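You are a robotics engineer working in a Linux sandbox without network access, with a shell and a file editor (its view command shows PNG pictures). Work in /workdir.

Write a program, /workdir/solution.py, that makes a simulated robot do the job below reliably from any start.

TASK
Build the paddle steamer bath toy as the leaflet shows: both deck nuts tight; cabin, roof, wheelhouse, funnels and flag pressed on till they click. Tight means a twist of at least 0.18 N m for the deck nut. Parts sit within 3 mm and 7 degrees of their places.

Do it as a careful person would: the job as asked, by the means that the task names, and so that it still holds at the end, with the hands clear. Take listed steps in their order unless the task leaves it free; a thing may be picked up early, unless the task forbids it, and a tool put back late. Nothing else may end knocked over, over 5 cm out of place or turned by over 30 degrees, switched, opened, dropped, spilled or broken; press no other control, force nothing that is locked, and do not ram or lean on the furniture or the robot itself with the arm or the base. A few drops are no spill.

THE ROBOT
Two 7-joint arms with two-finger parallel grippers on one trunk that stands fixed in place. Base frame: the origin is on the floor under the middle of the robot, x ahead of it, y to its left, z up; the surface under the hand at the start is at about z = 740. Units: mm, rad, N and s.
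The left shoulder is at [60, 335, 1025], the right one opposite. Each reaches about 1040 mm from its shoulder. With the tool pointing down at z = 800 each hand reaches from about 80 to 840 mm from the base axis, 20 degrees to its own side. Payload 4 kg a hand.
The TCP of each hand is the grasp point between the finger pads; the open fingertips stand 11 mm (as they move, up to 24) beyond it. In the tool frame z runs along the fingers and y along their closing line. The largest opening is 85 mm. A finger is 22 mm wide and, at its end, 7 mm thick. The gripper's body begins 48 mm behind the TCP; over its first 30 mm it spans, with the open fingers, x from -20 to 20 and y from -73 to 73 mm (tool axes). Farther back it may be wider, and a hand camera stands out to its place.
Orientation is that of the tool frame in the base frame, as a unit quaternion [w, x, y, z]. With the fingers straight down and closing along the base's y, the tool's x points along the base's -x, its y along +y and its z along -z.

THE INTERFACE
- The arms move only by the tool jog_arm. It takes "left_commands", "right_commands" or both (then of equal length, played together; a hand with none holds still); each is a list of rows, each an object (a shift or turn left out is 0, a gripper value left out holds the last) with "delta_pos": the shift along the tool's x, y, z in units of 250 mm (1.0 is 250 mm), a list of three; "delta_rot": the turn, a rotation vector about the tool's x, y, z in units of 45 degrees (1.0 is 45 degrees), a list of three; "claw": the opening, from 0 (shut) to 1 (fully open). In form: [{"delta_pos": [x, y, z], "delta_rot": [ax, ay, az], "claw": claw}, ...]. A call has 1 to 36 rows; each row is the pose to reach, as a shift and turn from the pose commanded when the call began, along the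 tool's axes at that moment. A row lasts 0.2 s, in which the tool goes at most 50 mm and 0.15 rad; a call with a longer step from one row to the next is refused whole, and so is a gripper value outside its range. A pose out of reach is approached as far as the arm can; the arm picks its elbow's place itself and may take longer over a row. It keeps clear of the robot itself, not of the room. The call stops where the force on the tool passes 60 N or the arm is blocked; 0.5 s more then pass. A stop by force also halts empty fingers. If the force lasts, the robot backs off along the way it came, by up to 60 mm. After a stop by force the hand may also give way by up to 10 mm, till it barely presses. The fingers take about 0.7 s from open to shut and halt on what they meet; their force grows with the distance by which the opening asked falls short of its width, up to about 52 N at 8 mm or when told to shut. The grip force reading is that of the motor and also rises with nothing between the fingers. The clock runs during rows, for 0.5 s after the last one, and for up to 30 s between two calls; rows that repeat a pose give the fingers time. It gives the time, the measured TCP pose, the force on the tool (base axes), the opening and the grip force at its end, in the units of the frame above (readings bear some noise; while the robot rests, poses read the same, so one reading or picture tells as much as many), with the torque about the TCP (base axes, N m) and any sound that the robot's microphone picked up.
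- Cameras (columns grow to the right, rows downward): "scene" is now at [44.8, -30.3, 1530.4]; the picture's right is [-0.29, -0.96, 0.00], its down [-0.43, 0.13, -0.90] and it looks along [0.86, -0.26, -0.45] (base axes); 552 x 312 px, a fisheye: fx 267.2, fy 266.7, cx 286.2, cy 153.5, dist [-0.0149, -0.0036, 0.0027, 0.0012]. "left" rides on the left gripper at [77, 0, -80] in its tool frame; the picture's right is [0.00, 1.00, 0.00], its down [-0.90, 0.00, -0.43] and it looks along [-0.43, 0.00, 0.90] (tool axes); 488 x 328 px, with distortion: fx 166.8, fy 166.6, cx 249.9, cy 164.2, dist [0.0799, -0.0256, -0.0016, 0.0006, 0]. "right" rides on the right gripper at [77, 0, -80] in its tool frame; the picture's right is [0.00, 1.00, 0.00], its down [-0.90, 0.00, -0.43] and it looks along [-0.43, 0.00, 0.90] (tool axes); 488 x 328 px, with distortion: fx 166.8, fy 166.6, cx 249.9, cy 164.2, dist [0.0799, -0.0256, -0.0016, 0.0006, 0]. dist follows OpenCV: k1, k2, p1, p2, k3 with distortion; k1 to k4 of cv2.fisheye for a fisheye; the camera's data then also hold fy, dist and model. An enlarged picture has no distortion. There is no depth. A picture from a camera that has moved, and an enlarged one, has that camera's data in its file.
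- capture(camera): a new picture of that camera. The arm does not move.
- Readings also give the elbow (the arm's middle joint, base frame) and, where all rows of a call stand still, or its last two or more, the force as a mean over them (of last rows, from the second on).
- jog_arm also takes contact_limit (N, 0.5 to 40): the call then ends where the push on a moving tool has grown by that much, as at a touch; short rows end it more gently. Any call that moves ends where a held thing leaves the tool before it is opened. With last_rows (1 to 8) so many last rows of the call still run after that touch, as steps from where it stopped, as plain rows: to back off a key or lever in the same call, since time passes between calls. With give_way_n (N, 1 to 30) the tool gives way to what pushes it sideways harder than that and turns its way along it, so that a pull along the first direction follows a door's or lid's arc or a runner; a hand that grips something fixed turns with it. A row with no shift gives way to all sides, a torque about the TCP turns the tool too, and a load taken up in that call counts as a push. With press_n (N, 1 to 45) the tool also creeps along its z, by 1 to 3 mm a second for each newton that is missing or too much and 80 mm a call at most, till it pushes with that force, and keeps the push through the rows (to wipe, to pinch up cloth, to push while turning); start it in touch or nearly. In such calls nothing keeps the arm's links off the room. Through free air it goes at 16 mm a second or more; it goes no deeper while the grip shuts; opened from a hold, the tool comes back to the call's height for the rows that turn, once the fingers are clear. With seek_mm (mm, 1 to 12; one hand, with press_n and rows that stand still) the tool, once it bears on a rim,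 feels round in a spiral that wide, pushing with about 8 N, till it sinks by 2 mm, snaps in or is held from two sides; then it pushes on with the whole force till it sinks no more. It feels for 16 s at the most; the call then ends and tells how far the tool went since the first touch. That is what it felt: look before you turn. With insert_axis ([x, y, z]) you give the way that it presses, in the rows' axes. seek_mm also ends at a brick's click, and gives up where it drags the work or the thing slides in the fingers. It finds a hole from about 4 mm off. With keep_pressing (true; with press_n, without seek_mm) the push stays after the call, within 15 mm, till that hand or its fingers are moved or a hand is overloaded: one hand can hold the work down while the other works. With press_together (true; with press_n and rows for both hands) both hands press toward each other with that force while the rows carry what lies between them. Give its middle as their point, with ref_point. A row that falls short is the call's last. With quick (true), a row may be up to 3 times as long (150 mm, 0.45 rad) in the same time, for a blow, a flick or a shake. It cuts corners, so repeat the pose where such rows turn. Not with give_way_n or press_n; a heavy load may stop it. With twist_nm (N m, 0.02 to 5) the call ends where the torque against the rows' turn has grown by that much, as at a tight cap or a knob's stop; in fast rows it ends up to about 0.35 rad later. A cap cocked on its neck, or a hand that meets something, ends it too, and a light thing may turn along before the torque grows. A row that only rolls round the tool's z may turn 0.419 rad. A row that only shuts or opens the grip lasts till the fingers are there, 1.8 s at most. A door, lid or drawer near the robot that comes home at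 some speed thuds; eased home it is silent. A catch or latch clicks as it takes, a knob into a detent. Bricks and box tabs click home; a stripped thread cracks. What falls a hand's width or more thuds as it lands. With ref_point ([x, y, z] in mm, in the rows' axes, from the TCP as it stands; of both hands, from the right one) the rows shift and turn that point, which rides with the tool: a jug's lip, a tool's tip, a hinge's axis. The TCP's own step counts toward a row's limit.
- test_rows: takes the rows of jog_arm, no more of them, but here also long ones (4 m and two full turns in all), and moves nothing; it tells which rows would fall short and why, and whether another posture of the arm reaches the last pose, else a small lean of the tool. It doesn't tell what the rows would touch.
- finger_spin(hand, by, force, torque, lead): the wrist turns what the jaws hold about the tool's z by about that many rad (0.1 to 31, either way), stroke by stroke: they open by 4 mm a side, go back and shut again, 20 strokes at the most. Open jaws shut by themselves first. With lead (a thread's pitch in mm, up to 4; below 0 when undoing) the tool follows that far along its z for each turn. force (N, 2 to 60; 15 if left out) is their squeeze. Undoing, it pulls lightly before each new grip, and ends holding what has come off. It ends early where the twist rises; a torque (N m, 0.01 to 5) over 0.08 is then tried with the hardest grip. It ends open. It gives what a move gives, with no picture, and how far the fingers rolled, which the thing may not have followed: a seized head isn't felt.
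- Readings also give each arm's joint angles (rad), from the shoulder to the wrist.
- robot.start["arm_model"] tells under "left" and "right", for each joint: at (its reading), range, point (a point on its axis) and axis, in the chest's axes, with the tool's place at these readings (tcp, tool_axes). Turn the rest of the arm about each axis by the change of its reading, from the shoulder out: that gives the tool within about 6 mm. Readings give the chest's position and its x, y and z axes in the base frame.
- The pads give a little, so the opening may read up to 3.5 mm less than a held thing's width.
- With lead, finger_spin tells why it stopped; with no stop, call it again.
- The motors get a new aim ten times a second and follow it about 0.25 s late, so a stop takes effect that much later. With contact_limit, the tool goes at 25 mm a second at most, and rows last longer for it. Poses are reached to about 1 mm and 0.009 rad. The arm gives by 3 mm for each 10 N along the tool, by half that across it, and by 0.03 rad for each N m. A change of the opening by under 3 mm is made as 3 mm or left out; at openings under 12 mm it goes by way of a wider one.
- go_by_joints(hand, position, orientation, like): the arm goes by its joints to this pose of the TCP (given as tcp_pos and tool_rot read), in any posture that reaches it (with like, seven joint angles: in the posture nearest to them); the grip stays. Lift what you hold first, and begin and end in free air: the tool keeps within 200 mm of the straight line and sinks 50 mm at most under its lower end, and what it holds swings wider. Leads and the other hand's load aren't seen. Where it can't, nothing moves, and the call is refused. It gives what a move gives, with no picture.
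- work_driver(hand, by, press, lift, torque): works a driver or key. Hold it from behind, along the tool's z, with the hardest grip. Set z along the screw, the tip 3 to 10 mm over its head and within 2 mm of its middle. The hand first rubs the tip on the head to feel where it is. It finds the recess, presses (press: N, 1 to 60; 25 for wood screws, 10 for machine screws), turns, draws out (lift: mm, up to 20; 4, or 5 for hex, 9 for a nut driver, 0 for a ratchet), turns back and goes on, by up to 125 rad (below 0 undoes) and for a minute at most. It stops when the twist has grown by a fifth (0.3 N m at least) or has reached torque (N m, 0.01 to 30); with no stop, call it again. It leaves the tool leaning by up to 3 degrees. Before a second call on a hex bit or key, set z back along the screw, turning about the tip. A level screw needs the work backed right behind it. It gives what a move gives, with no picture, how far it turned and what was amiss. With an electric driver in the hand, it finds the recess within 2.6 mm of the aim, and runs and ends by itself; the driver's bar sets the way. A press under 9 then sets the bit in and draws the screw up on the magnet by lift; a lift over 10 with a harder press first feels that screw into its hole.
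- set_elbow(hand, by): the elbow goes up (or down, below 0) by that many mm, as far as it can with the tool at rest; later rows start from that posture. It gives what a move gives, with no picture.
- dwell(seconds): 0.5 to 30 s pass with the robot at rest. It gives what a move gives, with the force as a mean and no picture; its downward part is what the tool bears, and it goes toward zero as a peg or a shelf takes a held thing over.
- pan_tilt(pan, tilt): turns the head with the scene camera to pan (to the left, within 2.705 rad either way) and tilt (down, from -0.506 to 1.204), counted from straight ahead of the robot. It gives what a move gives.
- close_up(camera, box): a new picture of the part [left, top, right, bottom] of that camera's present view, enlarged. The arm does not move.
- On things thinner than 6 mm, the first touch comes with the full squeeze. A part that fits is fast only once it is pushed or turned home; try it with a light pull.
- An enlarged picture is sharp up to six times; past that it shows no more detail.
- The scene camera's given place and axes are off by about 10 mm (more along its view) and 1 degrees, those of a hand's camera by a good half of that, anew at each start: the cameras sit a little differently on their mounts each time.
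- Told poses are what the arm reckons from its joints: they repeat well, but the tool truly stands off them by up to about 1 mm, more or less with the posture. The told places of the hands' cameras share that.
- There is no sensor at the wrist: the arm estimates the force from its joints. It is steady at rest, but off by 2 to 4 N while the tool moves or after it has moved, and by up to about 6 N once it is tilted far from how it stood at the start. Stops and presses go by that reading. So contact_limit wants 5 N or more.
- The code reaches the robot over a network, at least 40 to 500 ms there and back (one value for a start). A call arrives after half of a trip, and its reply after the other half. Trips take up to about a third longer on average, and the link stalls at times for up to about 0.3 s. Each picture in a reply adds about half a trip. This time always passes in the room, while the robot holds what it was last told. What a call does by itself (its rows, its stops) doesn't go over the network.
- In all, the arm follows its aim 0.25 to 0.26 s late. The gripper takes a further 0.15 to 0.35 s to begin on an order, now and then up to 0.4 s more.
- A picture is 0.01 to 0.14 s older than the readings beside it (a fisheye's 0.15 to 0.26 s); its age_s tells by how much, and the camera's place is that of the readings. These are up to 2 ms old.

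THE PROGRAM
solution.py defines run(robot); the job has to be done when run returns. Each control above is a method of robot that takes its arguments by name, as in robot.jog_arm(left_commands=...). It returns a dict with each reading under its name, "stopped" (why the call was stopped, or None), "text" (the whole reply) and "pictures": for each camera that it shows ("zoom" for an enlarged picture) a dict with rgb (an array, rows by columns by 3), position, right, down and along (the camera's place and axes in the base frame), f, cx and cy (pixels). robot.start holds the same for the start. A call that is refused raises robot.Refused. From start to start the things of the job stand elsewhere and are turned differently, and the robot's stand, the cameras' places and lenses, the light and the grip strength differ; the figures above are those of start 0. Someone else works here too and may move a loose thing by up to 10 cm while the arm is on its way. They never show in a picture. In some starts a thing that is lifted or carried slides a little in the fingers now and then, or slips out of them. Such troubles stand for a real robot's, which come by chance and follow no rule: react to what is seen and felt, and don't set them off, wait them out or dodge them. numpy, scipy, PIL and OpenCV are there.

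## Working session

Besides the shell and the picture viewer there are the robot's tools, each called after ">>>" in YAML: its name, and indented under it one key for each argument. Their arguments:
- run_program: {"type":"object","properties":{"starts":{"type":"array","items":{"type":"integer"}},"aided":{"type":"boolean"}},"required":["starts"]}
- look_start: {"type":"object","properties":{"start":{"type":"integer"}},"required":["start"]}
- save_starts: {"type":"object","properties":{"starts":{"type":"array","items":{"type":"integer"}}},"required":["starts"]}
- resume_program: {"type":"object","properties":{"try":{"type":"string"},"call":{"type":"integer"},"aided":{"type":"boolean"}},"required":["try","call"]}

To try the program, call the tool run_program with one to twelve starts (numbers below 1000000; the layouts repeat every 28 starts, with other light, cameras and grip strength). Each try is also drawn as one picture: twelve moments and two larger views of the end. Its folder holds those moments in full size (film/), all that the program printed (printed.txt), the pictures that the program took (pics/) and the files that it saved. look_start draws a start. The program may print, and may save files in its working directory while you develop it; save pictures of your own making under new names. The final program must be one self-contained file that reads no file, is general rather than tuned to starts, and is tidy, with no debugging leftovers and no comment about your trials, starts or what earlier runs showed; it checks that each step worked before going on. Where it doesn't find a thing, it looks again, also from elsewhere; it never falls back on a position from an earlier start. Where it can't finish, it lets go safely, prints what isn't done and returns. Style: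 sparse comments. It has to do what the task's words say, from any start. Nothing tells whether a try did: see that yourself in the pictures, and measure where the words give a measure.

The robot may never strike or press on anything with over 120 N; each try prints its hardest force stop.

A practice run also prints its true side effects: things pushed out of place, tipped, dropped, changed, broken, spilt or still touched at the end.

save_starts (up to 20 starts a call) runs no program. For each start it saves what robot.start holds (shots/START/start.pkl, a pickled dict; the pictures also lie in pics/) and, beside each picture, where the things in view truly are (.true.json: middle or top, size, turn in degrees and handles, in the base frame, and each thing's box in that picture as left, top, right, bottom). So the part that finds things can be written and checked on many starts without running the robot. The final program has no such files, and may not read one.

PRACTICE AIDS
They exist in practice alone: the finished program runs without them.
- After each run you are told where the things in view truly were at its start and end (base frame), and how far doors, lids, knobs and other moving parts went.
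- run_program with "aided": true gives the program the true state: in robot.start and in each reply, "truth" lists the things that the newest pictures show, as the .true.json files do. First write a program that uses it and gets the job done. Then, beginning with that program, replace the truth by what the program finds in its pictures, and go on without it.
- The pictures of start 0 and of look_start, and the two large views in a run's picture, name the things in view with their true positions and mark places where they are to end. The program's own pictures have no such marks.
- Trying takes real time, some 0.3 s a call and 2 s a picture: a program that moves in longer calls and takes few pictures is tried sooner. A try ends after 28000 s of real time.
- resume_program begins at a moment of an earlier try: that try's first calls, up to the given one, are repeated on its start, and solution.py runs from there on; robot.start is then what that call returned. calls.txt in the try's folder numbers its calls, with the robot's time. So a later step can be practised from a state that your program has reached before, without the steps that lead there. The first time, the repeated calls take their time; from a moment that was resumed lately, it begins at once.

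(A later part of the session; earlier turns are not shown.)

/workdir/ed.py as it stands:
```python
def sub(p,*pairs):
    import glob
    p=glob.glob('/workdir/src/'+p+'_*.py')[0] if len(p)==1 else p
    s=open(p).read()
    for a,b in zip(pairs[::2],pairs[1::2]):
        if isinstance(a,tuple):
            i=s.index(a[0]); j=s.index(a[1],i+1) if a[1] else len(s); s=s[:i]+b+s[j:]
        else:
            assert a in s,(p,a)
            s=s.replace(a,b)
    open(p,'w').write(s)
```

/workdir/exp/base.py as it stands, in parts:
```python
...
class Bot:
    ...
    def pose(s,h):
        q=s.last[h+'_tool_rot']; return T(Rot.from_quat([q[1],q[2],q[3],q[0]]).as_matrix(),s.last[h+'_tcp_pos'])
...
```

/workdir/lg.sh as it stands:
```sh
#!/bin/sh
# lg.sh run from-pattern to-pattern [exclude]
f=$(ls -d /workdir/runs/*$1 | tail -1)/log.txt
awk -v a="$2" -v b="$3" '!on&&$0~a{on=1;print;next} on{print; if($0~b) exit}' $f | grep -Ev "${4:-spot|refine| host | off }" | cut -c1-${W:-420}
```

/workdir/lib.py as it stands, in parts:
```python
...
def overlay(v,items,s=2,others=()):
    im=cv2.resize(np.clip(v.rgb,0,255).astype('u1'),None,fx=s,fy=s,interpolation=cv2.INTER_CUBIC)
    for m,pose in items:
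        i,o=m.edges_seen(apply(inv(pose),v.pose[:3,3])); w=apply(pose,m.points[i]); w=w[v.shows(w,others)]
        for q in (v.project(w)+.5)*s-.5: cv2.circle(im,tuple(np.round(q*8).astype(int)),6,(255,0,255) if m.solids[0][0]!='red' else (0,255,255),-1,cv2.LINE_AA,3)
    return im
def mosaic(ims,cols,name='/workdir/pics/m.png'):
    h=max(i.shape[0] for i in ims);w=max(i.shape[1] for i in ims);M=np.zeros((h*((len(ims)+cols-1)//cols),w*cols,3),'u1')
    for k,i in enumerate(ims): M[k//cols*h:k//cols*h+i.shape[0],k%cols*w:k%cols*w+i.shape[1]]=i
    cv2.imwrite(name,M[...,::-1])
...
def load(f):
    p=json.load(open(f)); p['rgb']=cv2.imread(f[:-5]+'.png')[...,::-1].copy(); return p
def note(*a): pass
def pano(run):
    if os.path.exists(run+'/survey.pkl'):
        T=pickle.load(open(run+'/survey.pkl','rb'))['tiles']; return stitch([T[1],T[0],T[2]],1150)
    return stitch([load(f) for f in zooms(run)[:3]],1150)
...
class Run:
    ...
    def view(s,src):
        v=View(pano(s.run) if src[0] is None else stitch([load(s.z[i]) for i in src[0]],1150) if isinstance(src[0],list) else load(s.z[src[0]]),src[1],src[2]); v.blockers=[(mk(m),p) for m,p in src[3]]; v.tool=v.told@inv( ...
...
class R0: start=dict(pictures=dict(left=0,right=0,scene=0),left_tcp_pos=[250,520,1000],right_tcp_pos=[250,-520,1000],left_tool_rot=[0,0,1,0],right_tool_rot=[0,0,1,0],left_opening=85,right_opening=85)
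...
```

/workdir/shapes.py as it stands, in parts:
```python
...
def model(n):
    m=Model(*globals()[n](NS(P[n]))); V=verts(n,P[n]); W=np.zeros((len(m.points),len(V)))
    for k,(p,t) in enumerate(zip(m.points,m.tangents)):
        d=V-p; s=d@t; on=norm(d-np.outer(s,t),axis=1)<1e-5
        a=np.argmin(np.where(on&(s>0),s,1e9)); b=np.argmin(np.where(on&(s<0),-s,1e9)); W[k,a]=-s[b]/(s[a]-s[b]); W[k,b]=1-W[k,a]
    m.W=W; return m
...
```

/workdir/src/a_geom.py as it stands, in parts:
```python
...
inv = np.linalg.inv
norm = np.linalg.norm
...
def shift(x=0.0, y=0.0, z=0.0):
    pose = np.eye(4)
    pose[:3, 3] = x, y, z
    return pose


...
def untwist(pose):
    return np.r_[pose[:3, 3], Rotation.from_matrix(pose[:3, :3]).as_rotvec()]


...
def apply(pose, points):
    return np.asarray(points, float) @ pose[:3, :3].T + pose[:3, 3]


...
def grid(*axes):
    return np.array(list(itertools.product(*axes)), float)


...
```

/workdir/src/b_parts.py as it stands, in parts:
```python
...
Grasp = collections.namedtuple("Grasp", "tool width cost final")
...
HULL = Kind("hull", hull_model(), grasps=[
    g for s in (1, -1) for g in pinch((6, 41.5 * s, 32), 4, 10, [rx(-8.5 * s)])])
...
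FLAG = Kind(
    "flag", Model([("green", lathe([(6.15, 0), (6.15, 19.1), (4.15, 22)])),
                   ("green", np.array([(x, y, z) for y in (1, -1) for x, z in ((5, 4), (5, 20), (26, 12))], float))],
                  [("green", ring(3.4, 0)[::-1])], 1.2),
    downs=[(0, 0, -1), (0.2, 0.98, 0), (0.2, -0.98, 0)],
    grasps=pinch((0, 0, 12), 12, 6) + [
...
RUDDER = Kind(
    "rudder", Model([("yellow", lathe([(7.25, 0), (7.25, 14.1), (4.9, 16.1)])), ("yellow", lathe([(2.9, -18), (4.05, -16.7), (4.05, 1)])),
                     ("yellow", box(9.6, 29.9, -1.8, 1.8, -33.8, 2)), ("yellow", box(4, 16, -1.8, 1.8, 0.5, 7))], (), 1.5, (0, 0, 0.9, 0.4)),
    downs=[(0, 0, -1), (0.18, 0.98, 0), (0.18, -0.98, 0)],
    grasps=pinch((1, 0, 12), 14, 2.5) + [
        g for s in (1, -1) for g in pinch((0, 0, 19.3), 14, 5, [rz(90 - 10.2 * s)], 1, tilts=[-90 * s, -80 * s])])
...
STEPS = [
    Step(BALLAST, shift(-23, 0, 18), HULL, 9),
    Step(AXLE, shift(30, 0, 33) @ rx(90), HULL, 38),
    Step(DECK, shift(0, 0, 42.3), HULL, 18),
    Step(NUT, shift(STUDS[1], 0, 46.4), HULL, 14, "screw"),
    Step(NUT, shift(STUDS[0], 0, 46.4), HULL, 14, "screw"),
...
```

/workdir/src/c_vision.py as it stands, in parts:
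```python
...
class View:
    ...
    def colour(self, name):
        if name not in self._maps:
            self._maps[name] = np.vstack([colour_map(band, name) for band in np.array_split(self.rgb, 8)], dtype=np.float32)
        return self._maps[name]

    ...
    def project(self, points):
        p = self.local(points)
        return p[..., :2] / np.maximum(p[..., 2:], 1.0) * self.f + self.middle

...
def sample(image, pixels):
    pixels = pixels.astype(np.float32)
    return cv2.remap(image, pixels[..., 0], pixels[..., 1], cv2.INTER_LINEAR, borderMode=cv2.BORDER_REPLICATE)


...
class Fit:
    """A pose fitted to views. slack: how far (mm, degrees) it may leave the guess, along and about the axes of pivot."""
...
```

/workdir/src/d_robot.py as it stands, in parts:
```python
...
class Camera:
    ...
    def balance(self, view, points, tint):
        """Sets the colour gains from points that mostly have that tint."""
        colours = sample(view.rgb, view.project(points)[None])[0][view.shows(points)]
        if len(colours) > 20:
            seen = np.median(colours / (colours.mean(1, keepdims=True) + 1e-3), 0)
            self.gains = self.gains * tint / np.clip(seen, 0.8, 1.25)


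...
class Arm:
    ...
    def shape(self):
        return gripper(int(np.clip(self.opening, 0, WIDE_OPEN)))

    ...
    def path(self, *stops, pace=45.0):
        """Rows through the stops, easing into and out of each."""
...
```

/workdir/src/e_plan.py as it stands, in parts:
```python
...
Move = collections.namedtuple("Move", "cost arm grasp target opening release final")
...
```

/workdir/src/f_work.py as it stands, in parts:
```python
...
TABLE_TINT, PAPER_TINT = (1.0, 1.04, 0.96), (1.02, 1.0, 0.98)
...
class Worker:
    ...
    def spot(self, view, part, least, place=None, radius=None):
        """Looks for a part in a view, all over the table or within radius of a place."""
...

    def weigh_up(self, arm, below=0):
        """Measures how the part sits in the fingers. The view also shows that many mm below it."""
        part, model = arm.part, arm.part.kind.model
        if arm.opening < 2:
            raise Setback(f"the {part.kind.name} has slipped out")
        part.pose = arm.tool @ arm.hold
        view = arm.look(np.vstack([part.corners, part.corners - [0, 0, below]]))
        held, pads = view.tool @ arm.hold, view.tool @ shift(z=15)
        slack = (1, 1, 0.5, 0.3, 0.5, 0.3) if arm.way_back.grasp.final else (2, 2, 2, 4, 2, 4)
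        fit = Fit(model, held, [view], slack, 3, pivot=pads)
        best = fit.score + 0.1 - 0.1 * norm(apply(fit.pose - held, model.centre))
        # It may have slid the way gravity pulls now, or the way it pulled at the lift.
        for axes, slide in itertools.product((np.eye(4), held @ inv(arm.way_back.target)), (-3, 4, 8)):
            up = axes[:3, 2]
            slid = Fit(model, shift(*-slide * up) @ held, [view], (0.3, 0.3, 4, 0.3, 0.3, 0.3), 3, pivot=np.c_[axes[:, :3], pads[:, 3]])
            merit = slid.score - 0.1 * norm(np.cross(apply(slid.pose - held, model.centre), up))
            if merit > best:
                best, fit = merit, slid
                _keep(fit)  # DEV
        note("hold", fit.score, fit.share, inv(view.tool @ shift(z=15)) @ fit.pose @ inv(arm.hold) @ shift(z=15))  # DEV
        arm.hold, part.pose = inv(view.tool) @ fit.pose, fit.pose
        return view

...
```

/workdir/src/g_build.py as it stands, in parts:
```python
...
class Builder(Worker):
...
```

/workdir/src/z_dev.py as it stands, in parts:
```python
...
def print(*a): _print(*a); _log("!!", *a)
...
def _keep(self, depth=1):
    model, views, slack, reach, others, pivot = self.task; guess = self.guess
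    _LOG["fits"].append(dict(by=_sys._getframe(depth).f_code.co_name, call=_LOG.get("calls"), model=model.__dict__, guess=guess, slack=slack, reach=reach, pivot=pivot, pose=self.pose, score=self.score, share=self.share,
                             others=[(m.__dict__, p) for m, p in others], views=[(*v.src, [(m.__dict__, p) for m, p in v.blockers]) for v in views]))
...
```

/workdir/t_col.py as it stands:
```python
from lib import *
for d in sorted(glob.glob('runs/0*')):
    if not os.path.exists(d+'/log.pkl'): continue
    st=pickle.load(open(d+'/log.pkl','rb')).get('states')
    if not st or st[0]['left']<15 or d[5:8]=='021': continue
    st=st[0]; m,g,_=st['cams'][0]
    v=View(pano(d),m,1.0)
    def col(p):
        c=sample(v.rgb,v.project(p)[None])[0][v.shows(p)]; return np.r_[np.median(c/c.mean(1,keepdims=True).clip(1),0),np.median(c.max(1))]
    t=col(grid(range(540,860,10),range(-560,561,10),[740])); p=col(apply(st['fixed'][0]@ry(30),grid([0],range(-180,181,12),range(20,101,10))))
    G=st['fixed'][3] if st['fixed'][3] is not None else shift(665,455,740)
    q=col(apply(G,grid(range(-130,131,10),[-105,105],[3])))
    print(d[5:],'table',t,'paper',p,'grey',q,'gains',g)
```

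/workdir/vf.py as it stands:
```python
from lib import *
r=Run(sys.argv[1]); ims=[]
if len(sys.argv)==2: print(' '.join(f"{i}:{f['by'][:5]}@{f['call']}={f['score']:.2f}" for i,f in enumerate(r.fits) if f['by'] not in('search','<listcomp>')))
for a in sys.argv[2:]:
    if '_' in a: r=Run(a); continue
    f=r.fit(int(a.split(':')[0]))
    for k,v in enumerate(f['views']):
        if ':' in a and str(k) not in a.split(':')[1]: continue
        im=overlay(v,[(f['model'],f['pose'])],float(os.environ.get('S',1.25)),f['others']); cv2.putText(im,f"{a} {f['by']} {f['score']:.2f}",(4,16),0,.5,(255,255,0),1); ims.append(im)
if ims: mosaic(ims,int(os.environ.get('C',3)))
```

```bash
cd /workdir && sed -i "s#glob.glob('runs/0\*')#glob.glob('runs/019*')+glob.glob('runs/02*')#" t_col.py && python3 t_col.py; ls runs | wc -l; ls runs/*/survey.pkl | wc -l
```

```text
019_start39 table [  1.08   1.04   0.87 183.98] paper [  1.1    1.01   0.9  241.84] grey [  1.1    1.01   0.89 139.5 ] gains [0.94 1.   1.1 ]
019_start62 table [  1.08   1.05   0.87 146.18] paper [  1.11   1.     0.89 194.76] grey [  1.08   1.02   0.9  106.1 ] gains [0.92 1.   1.11]
019_start63 table [  1.01   1.05   0.93 168.5 ] paper [  1.04   1.01   0.95 215.88] grey [  1.01   1.01   0.98 139.08] gains [0.98 0.99 1.04]
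020_start64 table [  0.99   1.05   0.95 183.52] paper [  1.02   1.01   0.97 220.36] grey [  0.99   1.02   0.99 154.32] gains [1.01 0.99 1.01]
020_start65 table [  1.07   1.06   0.86 155.15] paper [  1.09   1.02   0.89 206.47] grey [  1.08   1.02   0.89 112.22] gains [0.94 0.98 1.1 ]
020_start66 table [  1.06   1.04   0.89 166.28] paper [  1.07   1.     0.93 224.34] grey [  1.07   1.     0.93 134.59] gains [0.95 1.   1.06]
020_start67 table [  1.09   1.05   0.86 172.92] paper [  1.1    1.01   0.89 221.82] grey [  1.1    1.     0.9  138.48] gains [0.93 1.   1.1 ]
020_start68 table [  1.01   1.06   0.92 137.  ] paper [  1.04   1.02   0.94 182.45] grey [  1.01   1.02   0.97 104.47] gains [0.98 0.99 1.05]
022_start100 table [  1.     1.06   0.94 124.89] paper [  1.03   1.01   0.96 158.82] grey [ 1.    1.02  0.98 96.9 ] gains [1.   0.99 1.02]
022_start111 table [  1.     1.07   0.92 147.44] paper [  1.04   1.02   0.94 181.95] grey [  0.99   1.02   0.98 108.  ] gains [0.98 0.98 1.05]
022_start84 table [  1.05   1.06   0.9  158.98] paper [  1.07   1.01   0.91 210.67] grey [  1.05   1.02   0.93 126.15] gains [0.95 0.99 1.07]
022_start85 table [  1.     1.04   0.96 174.91] paper [  1.03   1.     0.96 215.77] grey [  1.     1.01   0.99 161.75] gains [0.99 1.   1.02]
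022_start87 table [  0.99   1.04   0.96 172.7 ] paper [  1.02   1.01   0.97 217.02] grey [  0.99   1.01   1.01 142.25] gains [1.   1.   1.01]
022_start89 table [  1.06   1.04   0.9  183.1 ] paper [  1.08   1.     0.92 228.22] grey [  1.06   1.     0.94 146.73] gains [0.95 1.   1.07]
023_start114 table [  0.98   1.06   0.96 183.79] paper [  1.01   1.02   0.97 212.62] grey [  0.98   1.02   1.   145.88] gains [1.01 0.98 1.01]
023_start116 table [  1.     1.06   0.94 162.9 ] paper [  1.03   1.01   0.96 202.7 ] grey [  1.     1.02   0.98 117.6 ] gains [0.99 0.99 1.03]
023_start117 table [  1.03   1.05   0.91 169.76] paper [  1.05   1.01   0.94 214.24] grey [  1.02   1.02   0.96 129.7 ] gains [0.98 0.99 1.04]
023_start125 table [  1.05   1.04   0.9  160.78] paper [  1.09   1.     0.91 209.97] grey [  1.05   1.01   0.95 118.9 ] gains [0.94 1.   1.08]
024_start140 table [  0.99   1.06   0.95 192.03] paper [  1.02   1.02   0.97 236.68] grey [  0.99   1.02   0.99 150.93] gains [1.   0.98 1.01]
024_start141 table [  1.02   1.05   0.92 168.45] paper [  1.05   1.01   0.94 214.72] grey [  1.02   1.02   0.96 130.43] gains [0.98 0.99 1.04]
024_start143 table [  1.05   1.04   0.91 206.84] paper [  1.     1.     1.   254.58] grey [  1.05   1.     0.95 160.1 ] gains [1.02 1.   0.99]
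024_start146 table [  1.03   1.06   0.9  179.15] paper [  1.07   1.02   0.91 206.33] grey [  1.04   1.03   0.93 124.19] gains [0.96 0.98 1.08]
024_start147 table [  1.04   1.05   0.91 161.91] paper [  1.07   1.01   0.93 209.74] grey [  1.04   1.01   0.95 130.15] gains [0.96 1.   1.06]
024_start155 table [  1.02   1.05   0.93 160.54] paper [  1.04   1.01   0.95 202.08] grey [  1.02   1.01   0.98 124.58] gains [0.98 1.   1.03]
024_start157 table [  1.01   1.04   0.94 151.65] paper [  1.03   1.     0.96 201.35] grey [  1.01   1.     0.99 118.77] gains [0.99 1.   1.02]
024_start162 table [  1.01   1.05   0.93 172.89] paper [  1.04   1.01   0.95 213.32] grey [  1.     1.01   0.99 117.19] gains [0.98 0.99 1.03]
68
14
```

```bash
cd /workdir && cat > t_col.py <<'E'
from lib import *
for d in sorted(glob.glob('runs/019*')+glob.glob('runs/02*')):
    if not os.path.exists(d+'/log.pkl'): continue
    st=pickle.load(open(d+'/log.pkl','rb')).get('states')
    if not st or st[0]['left']<15 or d[5:8]=='021': continue
    st=st[0]; m,g,_=st['cams'][0]
    w=Builder(R0); w.head.mount=m; pic=pano(d); w.head.balance(w.head.view(pic), grid(range(540, 860, 10), range(-560, 561, 10), [740]), TABLE_TINT); v=w.head.view(pic); out=[]
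    for side, across, along in ((0, range(620, 420, -2), range(-400, 401, 40)),(2, range(-400, -780, -2), range(540, 1200, 20)), (3, range(400, 780, 2), range(540, 1200, 20))):
        strip = grid(across, along, [740])[:, [1, 0, 2] if side else [0, 1, 2]]
        c=sample(v.rgb, v.project(strip).reshape(len(across), -1, 2)); p=np.median((c[...,0]-c[...,1])/(c.max(2)+20),1)
        i=np.argmax(p>0.03); out.append('%d (%.3f %.3f)'%(across[i],p[:max(1,i-3)].max(),p[i:i+8].max()))
    print(d[5:],*out)
E
python3 t_col.py
```

```text
019_start39 504 (-0.034 0.163) -624 (-0.021 0.134) 550 (-0.033 0.106)
019_start62 504 (-0.026 0.176) -576 (-0.039 0.133) 598 (-0.038 0.137)
019_start63 502 (-0.003 0.164) -578 (-0.051 0.153) 598 (-0.026 0.102)
020_start64 504 (-0.015 0.151) -574 (-0.044 0.099) 600 (-0.027 0.087)
020_start65 504 (-0.013 0.171) -626 (-0.033 0.122) 548 (-0.039 0.098)
020_start66 502 (-0.035 0.238) -628 (-0.033 0.141) 548 (-0.049 0.127)
020_start67 502 (-0.036 0.233) -622 (-0.036 0.125) 552 (-0.038 0.125)
020_start68 504 (-0.023 0.169) -526 (-0.047 0.154) 646 (-0.023 0.118)
022_start100 502 (-0.028 0.178) -576 (-0.041 0.117) 600 (-0.019 0.109)
022_start111 502 (-0.017 0.217) -628 (-0.034 0.125) 544 (-0.035 0.137)
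022_start84 506 (-0.028 0.153) -572 (-0.038 0.126) 602 (-0.026 0.116)
022_start85 504 (-0.037 0.160) -528 (-0.047 0.118) 658 (0.026 0.133)
022_start87 502 (-0.038 0.171) -478 (-0.049 0.112) 698 (-0.022 0.097)
022_start89 502 (-0.038 0.178) -476 (-0.046 0.118) 698 (0.002 0.109)
023_start114 502 (-0.011 0.147) -580 (-0.041 0.112) 596 (-0.036 0.102)
023_start116 504 (-0.025 0.192) -628 (-0.044 0.108) 548 (-0.030 0.106)
023_start117 502 (-0.039 0.221) -478 (-0.046 0.128) 698 (-0.010 0.098)
023_start125 502 (-0.035 0.215) -676 (-0.032 0.134) 500 (-0.050 0.105)
024_start140 504 (-0.019 0.152) -574 (-0.035 0.129) 600 (-0.029 0.112)
024_start141 504 (-0.036 0.217) -526 (-0.046 0.128) 648 (-0.035 0.112)
024_start143 490 (0.015 0.233) -480 (-0.044 0.135) 708 (-0.004 0.095)
024_start146 502 (-0.023 0.163) -576 (-0.038 0.107) 600 (-0.035 0.110)
024_start147 504 (-0.002 0.218) -572 (-0.043 0.127) 598 (-0.036 0.094)
024_start155 504 (-0.026 0.151) -478 (-0.048 0.135) 696 (-0.026 0.109)
024_start157 502 (-0.008 0.201) -676 (-0.049 0.114) 498 (-0.034 0.110)
024_start162 558 (-0.034 0.183) -524 (-0.042 0.133) 460 (0.026 0.033)
```

```bash
cd /workdir && W=300 sh lg.sh 024_start146 "ACTION bring flag" "ACTION right" "spot|refine| host | off | boat |sight" | head -64
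```

```text
#422 ACTION bring flag 1407.8
#422 plan flag right True 7.33 12 26 26 [712.4 -344.9 772.1 -0.26 -0.04 -0.00 181.2] [673.5 157.2 881.2 1.56 0.23 0.00 98.5]
  c620 jog r 712.6 -345.1 822.0 F -0 -2 0 o 85.1 0 
  c621 jog r 712.6 -345.0 822.0 F -0 -2 0 o 85.1 0 
#428 plan flag right True 7.07 12 26 26 [722.0 -345.3 772.1 -0.27 -0.01 -0.00 181.9] [673.5 157.2 881.2 1.56 0.23 0.00 98.5]
  c623 jog r 712.6 -345.0 822.0 F 0 -2 0 o 25.9 0 
  c624 jog r 723.1 -344.9 806.2 F -1 -2 2 o 25.9 0 
  c625 jog r contact=7 723.1 -344.9 771.9 F -1 -1 2 o 25.9 0 TOUCH
  c627 jog r 723.1 -344.6 772.1 F -1 -0 1 o 12.2 48 
  c628 jog r 722.8 -344.8 821.6 F -1 -1 -1 o 12.2 48 
  c630 jog r 674.9 150.2 924.4 F 1 -0 -2 o 12.2 48 
  c631 jog r 673.9 157.5 926.1 F 0 -1 -2 o 12.2 48 
  c633 jog r 672.9 160.5 926.0 F 0 -0 -1 o 12.2 48 
#433 hold 0.41 0.45 <-0.0 -0.3 -1.8 r 0.1 -0.1 -0.0>
#435 error [1.28 2.48 -28.1] 2.79
  c636 jog r 674.1 163.1 898.0 F 0 0 -0 o 12.2 48 
#436 hold 0.43 0.45 <0.2 0.2 -0.1 r 0.1 -0.3 -0.1>
#438 error [0.03 0.43 -0.16] 0.43
  c639 jog r 674.5 163.7 898.6 F 1 0 -0 o 12.2 48 
#439 hold 0.42 0.45 <0.2 0.1 -0.1 r 0.1 -0.3 -0.1>
#441 error [-0.40 -0.00 -0.93] 0.40
  c642 jog r 673.6 163.8 897.6 F 2 0 1 o 12.2 48 
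#442 hold 0.43 0.43 <0.2 0.2 -0.1 r 0.1 -0.3 -0.2>
#444 error [0.66 -0.43 -0.30] 0.80
  c645 jog r 674.2 162.8 897.5 F 1 -1 2 o 12.2 48 
#445 hold 0.52 0.44 <0.2 0.1 -0.1 r 0.2 -0.3 -0.1>
#447 error [-1.02 0.48 -0.55] 1.13
  c648 jog r 673.3 163.4 897.3 F 0 0 2 o 12.2 48 
#448 hold 0.55 0.44 <0.2 0.0 -0.2 r 0.2 -0.2 -0.1>
#450 error [0.90 0.33 -0.56] 0.96
  c651 jog r 674.3 164.1 897.2 F 0 -0 2 o 12.2 48 
#451 hold 0.53 0.45 <0.2 -0.1 -0.2 r 0.1 -0.2 -0.0>
#453 error [-1.06 0.15 -0.84] 1.07
  c654 jog r 673.2 164.5 897.3 F 1 1 3 o 12.2 48 
#454 hold 0.54 0.44 <0.1 0.0 -0.1 r 0.1 -0.1 0.0>
#456 error [0.13 0.17 -0.89] 0.21
  c657 jog r contact=8 673.9 164.4 897.4 F 0 0 1 o 12.2 48 TOUCH
#456 LEFT flag 19.39
  c658 jog r contact=12 675.0 163.5 897.4 F 0 -0 1 o 12.2 48 TOUCH
  c660 jog r press_n=12 seek_mm=3 676.7 163.4 897.1 F 0 -0 6 o 12.2 48 the right tool went since the first touch: [2.3, -0.4, -0.1]
#456 SOUGHT flag 19.09
  c661 jog r 675.5 164.0 905.0 F -1 1 -1 o 12.2 48 
#458 hold 0.51 0.45 <0.2 -0.1 -0.2 r 0.1 -0.1 0.0>
#460 error [-1.48 0.65 -9.07] 1.61
  c665 jog r 674.0 164.1 897.3 F -0 1 2 o 12.2 48 
#461 hold 0.51 0.44 <0.1 -0.0 -0.1 r 0.1 -0.0 0.0>
#463 error [-0.04 0.02 -1.48] 0.09
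  c668 jog r contact=8 675.6 164.2 897.2 F -0 1 -1 o 12.2 48 TOUCH
#463 LEFT flag 19.78
  c669 jog r contact=12 674.0 165.2 897.2 F 0 0 -0 o 12.2 48 TOUCH
  c671 jog r press_n=12 seek_mm=5 669.7 166.7 897.1 F 1 -1 6 o 12.2 48 the right tool went since the first touch: [-5.0, 2.1, 0.0]
#463 SOUGHT flag 19.68
  c672 jog r 669.0 167.0 906.7 F 1 0 -3 o 12.2 48 
#465 hold 0.49 0.44 <0.0 0.1 -0.0 r 0.0 -0.1 0.0>
#467 error [4.19 -1.80 -10.70] 4.56
  c676 jog r 673.4 164.8 897.1 F 1 -0 4 o 12.2 48 
#468 hold 0.52 0.44 <0.0 -0.1 -0.1 r 0.0 -0.0 0.0>
#470 error [-0.13 0.67 -1.32] 0.68
  c679 jog r 673.3 165.9 897.2 F 0 -0 3 o 12.2 47 
#471 hold 0.51 0.44 <0.1 0.0 -0.1 r 0.0 -0.0 0.0>
#473 error [0.87 -2.73 -1.11] 2.87
  c682 jog r 674.7 163.0 896.9 F 0 0 4 o 12.2 48 
#474 hold 0.52 0.44 <-0.0 0.0 -0.0 r -0.0 -0.0 0.0>
#476 error [-0.91 2.46 -1.41] 2.63
```

```bash
cd /workdir && W=200 sh lg.sh 024_start146 "doesn.t go in" "ACTION right" "spot|refine| host | off | boat |sight" | head -44;  S=1.3 C=3 python3 vf.py 024_start146 432 433 454 455:1 461 474
```

```text
!! Trying again: the flag doesn't go in
  c705 jog r 669.6 166.5 905.3 F 0 -0 -2 o 12.2 47 
  c707 jog r 720.6 -331.5 923.7 F -1 0 0 o 12.2 48 
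  c708 jog r 721.9 -345.0 822.5 F -0 -0 2 o 12.2 48 
#488 hold 0.59 0.45 <-0.1 0.2 0.1 r 0.0 -0.0 0.0>
  c710 jog r 724.8 -347.1 795.4 F 0 -1 1 o 12.2 48 
  c711 jog r contact=6 725.3 -346.6 772.6 F 0 -1 2 o 12.2 48 TOUCH
  c712 jog r 725.2 -346.6 772.5 F 1 -1 1 o 25.6 0 
  c713 jog r 725.5 -347.1 822.2 F -0 -1 -0 o 25.6 0 
  c714 jog r 725.4 -347.1 822.8 F -0 -1 -0 o 85.1 0 
#488 ACTION bring flag 1591.4
#488 plan flag right True 7.06 12 26 26 [722.1 -345.1 775.5 -0.27 -0.01 -0.00 180.8] [673.6 160.7 881.4 1.55 0.27 0.00 99.8]
  c715 jog r 722.3 -344.8 825.4 F 0 -1 0 o 85.1 0 
#493 plan flag right True 7.05 12 26 26 [723.8 -347.0 772.1 -0.27 -0.00 -0.00 180.5] [673.6 160.7 881.4 1.55 0.27 0.00 99.8]
  c717 jog r 722.3 -344.8 825.2 F 0 -1 0 o 26.2 0 
  c718 jog r 723.8 -346.3 805.5 F 0 -1 1 o 26.2 0 
  c719 jog r contact=7 724.1 -346.0 772.2 F -1 -1 3 o 25.9 0 TOUCH
  c721 jog r 724.1 -345.8 772.3 F -0 -1 2 o 12.2 48 
  c722 jog r 723.9 -346.6 821.5 F -0 -2 -1 o 12.2 48 
  c724 jog r 673.6 151.6 928.7 F 2 -0 -2 o 12.2 48 
  c725 jog r 673.6 158.6 930.0 F 1 -1 -1 o 12.2 48 
  c727 jog r 673.6 158.6 930.0 F 1 -1 -1 o 12.2 48 
#497 hold 0.56 0.45 <0.4 -0.1 -0.3 r -0.0 0.0 0.2>
#499 error [1.75 1.14 -31.2] 2.09
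  c730 jog r 674.4 159.2 899.6 F 1 -1 0 o 12.2 47 
#500 hold 0.56 0.46 <0.0 -0.0 -0.1 r -0.1 -0.1 0.1>
#502 error [0.84 1.15 -0.03] 1.42
  c733 jog r 675.8 160.5 899.2 F 0 0 1 o 12.2 47 
#503 hold 0.55 0.46 <0.1 -0.0 -0.1 r -0.0 -0.0 0.1>
#505 error [-0.47 -0.15 -0.20] 0.49
  c736 jog r 674.9 160.1 899.0 F 1 1 1 o 12.2 48 
#506 hold 0.57 0.46 <0.1 0.0 -0.1 r 0.0 -0.1 0.1>
#508 error [0.14 0.49 -0.04] 0.51
  c739 jog r 675.1 161.1 898.8 F -0 1 -1 o 12.2 48 
#509 hold 0.56 0.46 <0.0 -0.0 -0.0 r 0.0 -0.1 0.1>
#511 error [0.18 -0.49 0.41] 0.53
  c742 jog r 675.5 160.2 898.9 F 0 0 -2 o 12.2 48 
#512 hold 0.56 0.45 <0.1 -0.0 -0.1 r 0.0 -0.1 0.0>
#514 error [-0.26 0.40 -0.27] 0.49
  c745 jog r contact=8 675.7 159.8 882.2 F 1 0 4 o 12.2 48 
#514 LEFT flag 1.97
  c746 jog r 675.6 159.7 882.5 F 1 1 -1 o 25.6 0 
  c747 jog r 675.5 160.5 928.6 F 1 0 -4 o 25.6 0 
  c748 jog r 675.5 160.5 928.3 F 1 0 -4 o 85.1 0 
```

View /workdir/pics/m.png

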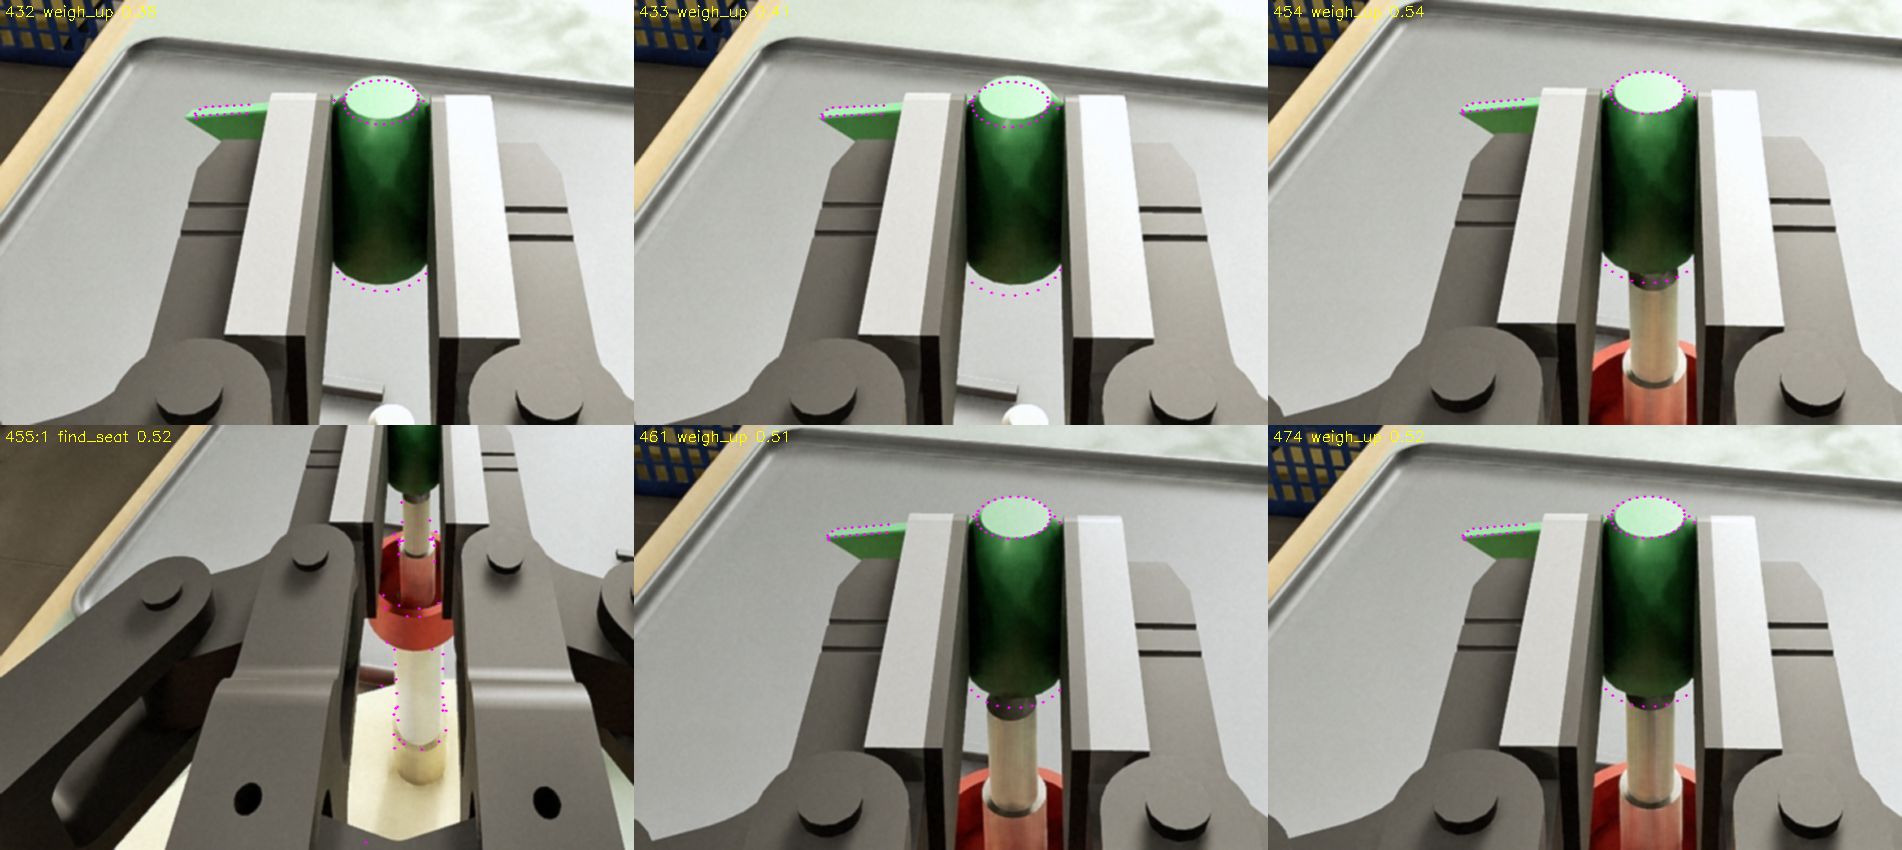

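```bash
cd /workdir && python3 - <<'E'
from ed import sub
sub('f',("        held, pads = view.tool @ arm.hold","        note(\"hold\""),
'''        fit = fit_held(part.kind, view.tool @ arm.hold, view, arm.way_back)
''','''        part, model = arm.part, arm.part.kind.model
        if arm.opening < 2:''','''        part = arm.part
        if arm.opening < 2:''',
'''class Worker:
''','''def fit_held(kind, pose, view, origin):
    """Fits a part in the fingers. It may have slid the way gravity pulls now, or pulled at the lift."""
    def attempt(axes, slide, slack):
        # A round socket may have rolled between the pads.
        roll = 8 * np.abs(pose[:3, 2] @ axes[:3, :3]) * (kind in (FLAG, RUDDER))
        fit = Fit(kind.model, shift(*-slide * axes[:3, 2]) @ pose, [view], slack + np.r_[0, 0, 0, roll], 3,
                  pivot=np.c_[axes[:, :3], view.tool @ [0, 0, 15, 1]])
        drift = apply(fit.pose - pose, kind.model.centre) @ axes[:3, :3]
        return fit.score - 0.1 * (1 + norm(drift[:2]) if slide else norm(drift)), fit

    attempts = [attempt(view.tool, 0, (1, 1, 0.5, 0.3, 0.5, 0.3) if origin.grasp.final else (2, 2, 2, 4, 2, 4))]
    attempts += [attempt(axes, slide, (0.3, 0.3, 4, 0.3, 0.3, 0.3)) for axes in (np.eye(4), pose @ inv(origin.target)) for slide in (-3, 4, 8)]
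    return max(attempts, key=lambda pair: pair[0])[1]


class Worker:
''','''        note("hold"''','''        _keep(fit)  # DEV
        note("hold"''',
("        paper = apply(bench.leaflet.pose","        if not self.spot(self.head.view(picture), bench.boat"),"",
'TABLE_TINT, PAPER_TINT = (1.0, 1.04, 0.96), (1.02, 1.0, 0.98)','TABLE_TINT = (0.995, 1.045, 0.96)',
'''            wood = np.median(sample(view.colour("cream"), view.project(strip).reshape(len(across), -1, 2)), 1) > 0.7
''','''            colours = sample(view.rgb, view.project(strip).reshape(len(across), -1, 2))
            wood = np.median(colours @ [1, -1, 0] / (colours.max(2) + 20), 1) > 0.06
''')
sub('z','''"<genexpr>") and slack[2] != 4:''','''"<genexpr>", "attempt"):''')
E
cat > t_hold.py <<'E'
from lib import *
kinds=[HULL]+[s.kind for s in STEPS]; ims=[]
for run in sys.argv[2:]:
  for d in sorted(glob.glob('runs/'+run+'*')):
    if not os.path.exists(d+'/log.pkl'): continue
    r=Run(d); c=0
    for i,g in enumerate(r.fits):
        if g['by']=='refine': c=0; src=g['pose']
        if g['by']!='weigh_up': continue
        c+=1
        if c>1: continue
        k=min(kinds,key=lambda k:abs(k.model.radius-g['model']['radius'])+norm(k.model.half-g['model']['half']))
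        if k.name!=sys.argv[1]: continue
        f=r.fit(i); v=f['views'][0]
        x=fit_held(k,f['guess'],v,Move(0,0,Grasp(0,0,0,f['slack'][0]<1.5),src,0,0,0))
        e=untwist(inv(f['pivot'])@x.pose@inv(f['guess'])@f['pivot'])*[1,1,1,57,57,57]
        im=overlay(v,[(k.model,x.pose)],1.2); p=v.project(apply(x.pose,k.model.centre))*1.2; x0=int(np.clip(p[0]-130,0,im.shape[1]-260)); im=im[:300,x0:x0+260].copy()
        cv2.putText(im,'%s#%d %.2f>%.2f'%(d[-3:],i,g['score'],x.score),(2,14),0,.45,(255,0,0)); cv2.putText(im,str(e.round(1)),(0,294),0,.4,(255,255,0)); ims.append(im)
mosaic(ims,7)
E
python3 t_hold.py flag 023 024 020_start66
```

```text
(no output)
```

View /workdir/pics/m.png

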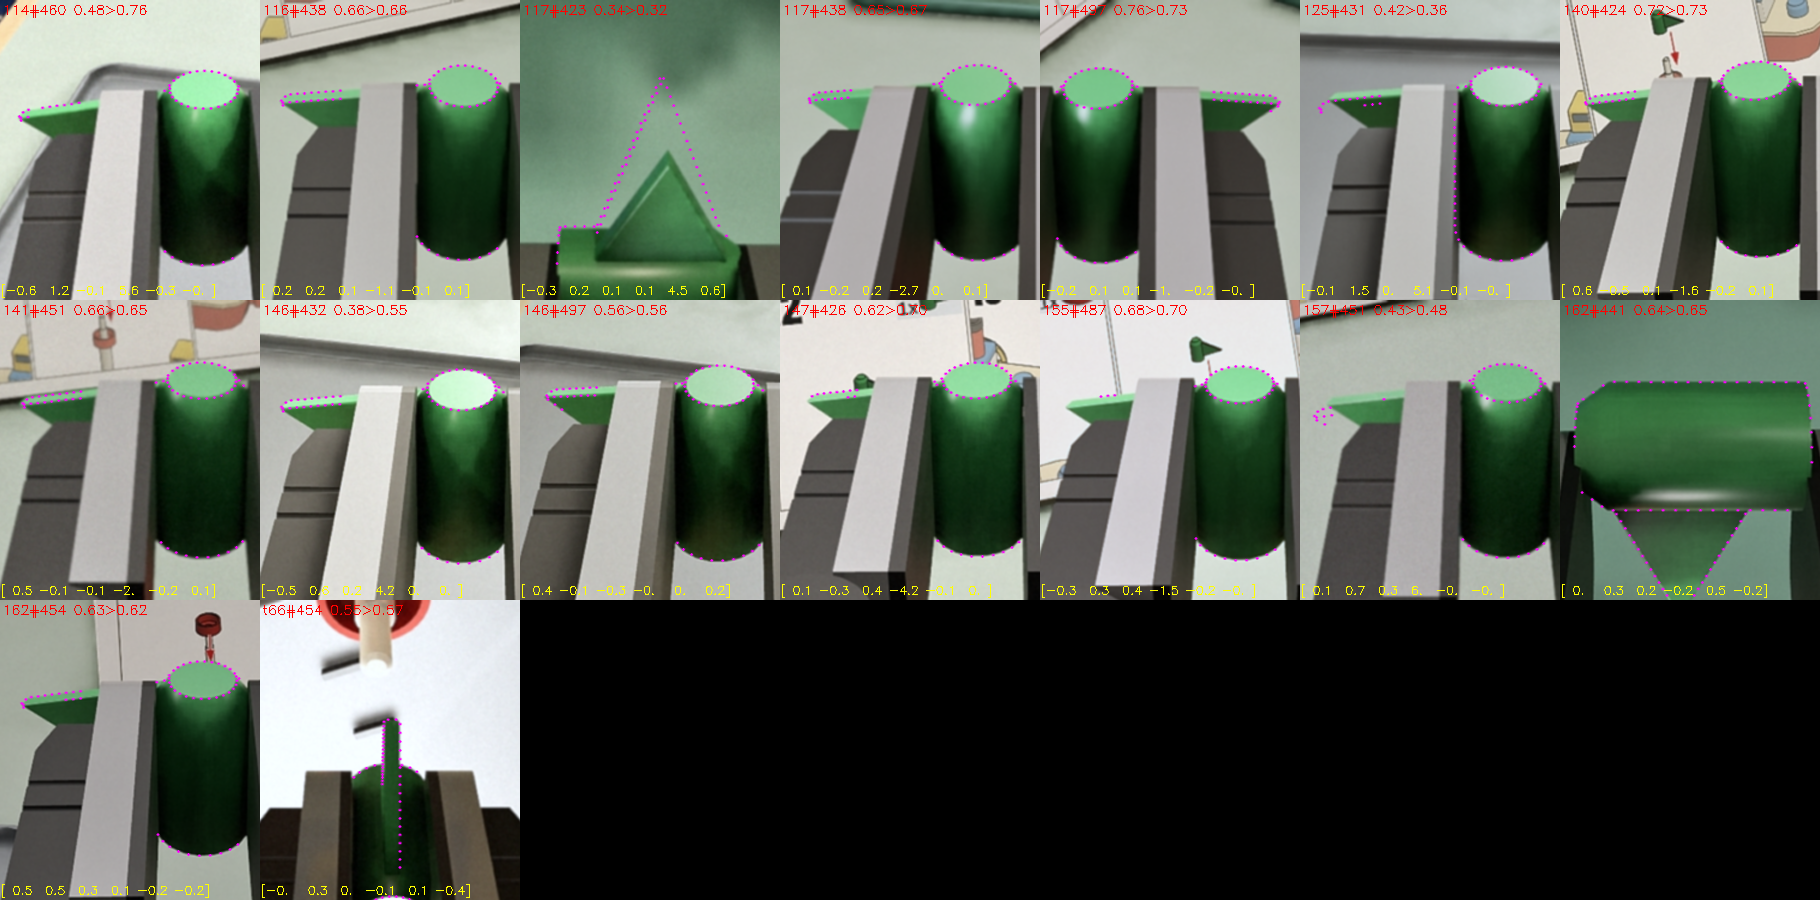

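```bash
cd /workdir && grep -n -B14 -A16 "pop" runs/024_start162/log.txt | grep -Ev "spot|refine| host | off | boat |sight" | cut -c1-200; echo; W=200 sh lg.sh 024_start147 "ACTION bring wheelh" "ACTION press_home" "spot|refine| off |sight|jog . [0-9]" | head -50
```

```text
721-#367 RESULT funnel 0.74 0.93 <0.6 0.2 3.5 r -0.3 0.2 -0.0>
722-#367 ACTION press_home funnel 1461.6
724-  c554 jog r 250.3 -520.2 998.3 F 0 -1 -0 o 85.1 0 
725-  c556 jog l 631.5 81.3 956.5 F 1 1 -0 o 85.1 0 
728-  c558 jog l 631.5 81.3 956.6 F 1 1 -0 o 0.0 34 
729-  c559 jog l 632.4 83.6 942.3 F 1 1 -1 o 0.0 35 
730-  c560 jog l contact=7 632.4 83.4 906.7 F 0 0 1 o 0.0 35 
731-  c561 jog l contact=6 632.2 83.4 897.1 F -1 1 6 o 0.0 33 
732-  c562 jog l press_n=20 631.7 83.1 896.7 F -1 1 20 o 0.0 33 
733:  c563 jog l press_n=32 631.1 83.5 895.5 F -3 2 34 o 0.0 33 heard: snap, pop
734-  c564 jog l 631.8 83.5 895.8 F -2 0 6 o 0.0 33 heard: snap
735-  c565 jog l 631.8 83.5 895.8 F -2 0 7 o 0.0 33 
736-  c566 jog l 632.4 83.8 941.7 F 0 0 -1 o 0.0 35 
737-  c567 jog l 632.3 83.8 941.7 F 0 1 -1 o 85.1 0 
741-#372 RESULT funnel 0.78 1.00 <0.8 -0.4 1.7 r -0.1 0.4 -0.0>
742-CHECKPOINT 10 call 570 t 1500.8
743-#372 ACTION bring mast 1500.8
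744-#372 plan mast right True 1.31 12 26 26 [772.9 -355.6 807.8 0.49 -0.14 0.00 75.4] [672.0 227.7 852.2 0.45 -0.27 0.00 58.7]
745-  c572 jog l 249.1 518.9 998.8 F 1 -0 0 o 85.1 0 
746-  c574 jog r 772.6 -354.0 860.0 F -0 -1 2 o 85.1 0 
749-#378 plan mast right True 1.05 12 26 26 [786.9 -357.1 808.5 0.51 -0.14 0.00 75.0] [672.0 227.7 852.2 0.45 -0.27 0.00 58.7]

#277 ACTION bring wheelhouse 1020.5
#277 plan wheelhouse right True 3.44 28 42 33.0 [789.6 -370.4 773.6 -0.01 -0.17 -0.00 -180.5] [608.6 61.4 858.4 -0.08 -0.16 -0.00 155.5]
#282 plan wheelhouse right True 2.76 28 42 33.0 [793.4 -369.4 774.2 -0.00 -0.17 -0.00 -0.16] [608.6 61.4 858.4 -0.08 -0.16 -0.00 -24.5]
#287 plan wheelhouse right True 2.12 28 42 33.0 [792.7 -369.3 774.3 -0.00 -0.18 -0.00 -0.35] [608.6 61.4 858.4 -0.08 -0.16 -0.00 -24.5]
  c415 jog r contact=7 792.1 -369.7 773.3 F 0 -1 -1 o 42.5 0 
#291 hold 0.81 0.80 <-0.2 0.1 0.4 r -0.0 0.1 -0.0>
#292 boat 0.64 0.59 [-0.03 -0.08 0.04 -0.00 -0.02 0.09 -0.42]
#293 host 0.70 0.78 [0.04 -0.15 0.02 0.00 -0.01 0.20 -0.67]
#293 error [-1.73 -0.27 -27.8] 1.75
#294 hold 0.76 0.80 <0.1 -0.0 -0.0 r 0.0 0.2 0.1>
#295 boat 0.60 0.55 [0.03 0.05 -0.02 0.01 -0.02 0.02 -0.49]
#296 host 0.75 0.65 [0.05 -0.22 -0.02 0.01 0.00 0.11 -0.84]
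#296 error [0.38 -0.21 -0.38] 0.44
#297 hold 0.76 0.79 <0.0 -0.0 -0.0 r 0.0 0.1 0.1>
#298 boat 0.62 0.54 [0.20 -0.15 -0.10 0.00 -0.01 0.03 -0.56]
#299 host 0.75 0.65 [0.09 -0.14 -0.05 0.00 0.01 0.07 -0.92]
#299 error [-0.01 -0.14 0.49] 0.14
  c432 jog r contact=8 608.0 61.2 864.4 F -0 -0 -2 o 27.9 44 TOUCH
#299 LEFT wheelhouse 5.91
  c433 jog r contact=12 608.7 61.6 864.5 F 0 -0 -2 o 27.9 44 TOUCH
  c435 jog r press_n=12 seek_mm=3 608.3 61.9 858.0 F 1 0 -0 o 27.9 44 the right tool went since the first touch: [0.0, 0.1, -6.0] | heard: snap | stopped in row 10 (right hand): it sank and bears agai
#299 SOUGHT wheelhouse -0.49
  c436 jog r press_n=20 608.2 61.9 857.9 F -2 -1 21 o 27.9 44 
#299 PRESSED wheelhouse -0.59
#301 boat 0.59 0.58 [-0.15 -0.10 -0.00 0.00 -0.02 0.09 -0.59]
#302 host 0.72 0.73 [0.08 -0.23 -0.03 0.02 -0.01 0.26 -1.03]
#303 RESULT wheelhouse 0.72 1.00 <-0.8 -0.7 -0.4 r -0.6 -0.5 -0.5>
CHECKPOINT 8 call 443 t 1087.1
#303 ACTION bring funnel 1087.1
#303 plan funnel right True 2.99 24 38 38 [686.5 -373.4 772.2 0.08 0.17 0.00 -26.5] [598.7 12.61 864.5 1.39 0.14 0.00 95.9]
#311 plan funnel right True 2.42 24 38 38 [689.6 -373.2 772.4 0.08 0.16 0.00 -26.0] [598.7 12.61 864.5 1.39 0.14 0.00 95.9]
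  c449 jog r contact=7 689.2 -374.1 772.1 F 2 -1 -0 o 37.7 0 
#315 hold 0.87 0.76 <-0.3 0.1 0.2 r 0.0 0.3 0.2>
#316 boat 0.68 0.21 [-0.05 0.11 0.01 0.01 0.01 0.06 -0.14]
#317 host 0.65 0.25 [0.07 0.10 -0.01 0.00 -0.00 -0.18 0.07]
#317 error [-0.98 -1.70 -28.0] 1.96
#318 hold 0.81 0.76 <0.0 0.0 -0.0 r 0.0 0.0 0.1>
#319 boat 0.63 0.24 [-0.09 -0.05 -0.02 0.00 -0.00 -0.13 -0.13]
#320 host 0.25 0.14 [-0.08 0.01 -0.00 -0.00 -0.00 0.02 0.09]
#320 error [-0.31 0.52 -0.31] 0.60
#321 hold 0.80 0.76 <-0.0 0.0 0.0 r 0.0 0.0 -0.0>
#322 boat 0.63 0.25 [0.10 0.20 0.01 0.01 -0.00 -0.03 -0.08]
#323 host 0.29 0.13 [-0.04 0.08 -0.00 -0.00 -0.00 0.05 0.13]
#323 error [0.44 -0.04 -0.06] 0.45
#325 hold 0.81 0.70 <-0.4 0.0 -1.5 r -0.0 0.5 -0.1>
#326 boat 0.64 0.24 [-0.05 -0.10 -0.03 0.02 0.01 0.03 -0.12]
#327 host 0.31 0.13 [-0.07 0.02 -0.00 -0.00 -0.00 0.03 0.06]
#327 error [-0.36 1.57 0.15] 1.61
#328 hold 0.82 0.70 <0.0 0.0 -0.1 r 0.0 0.1 -0.0>
#329 boat 0.65 0.25 [-0.10 -0.12 -0.04 -0.00 0.01 0.01 -0.14]
```

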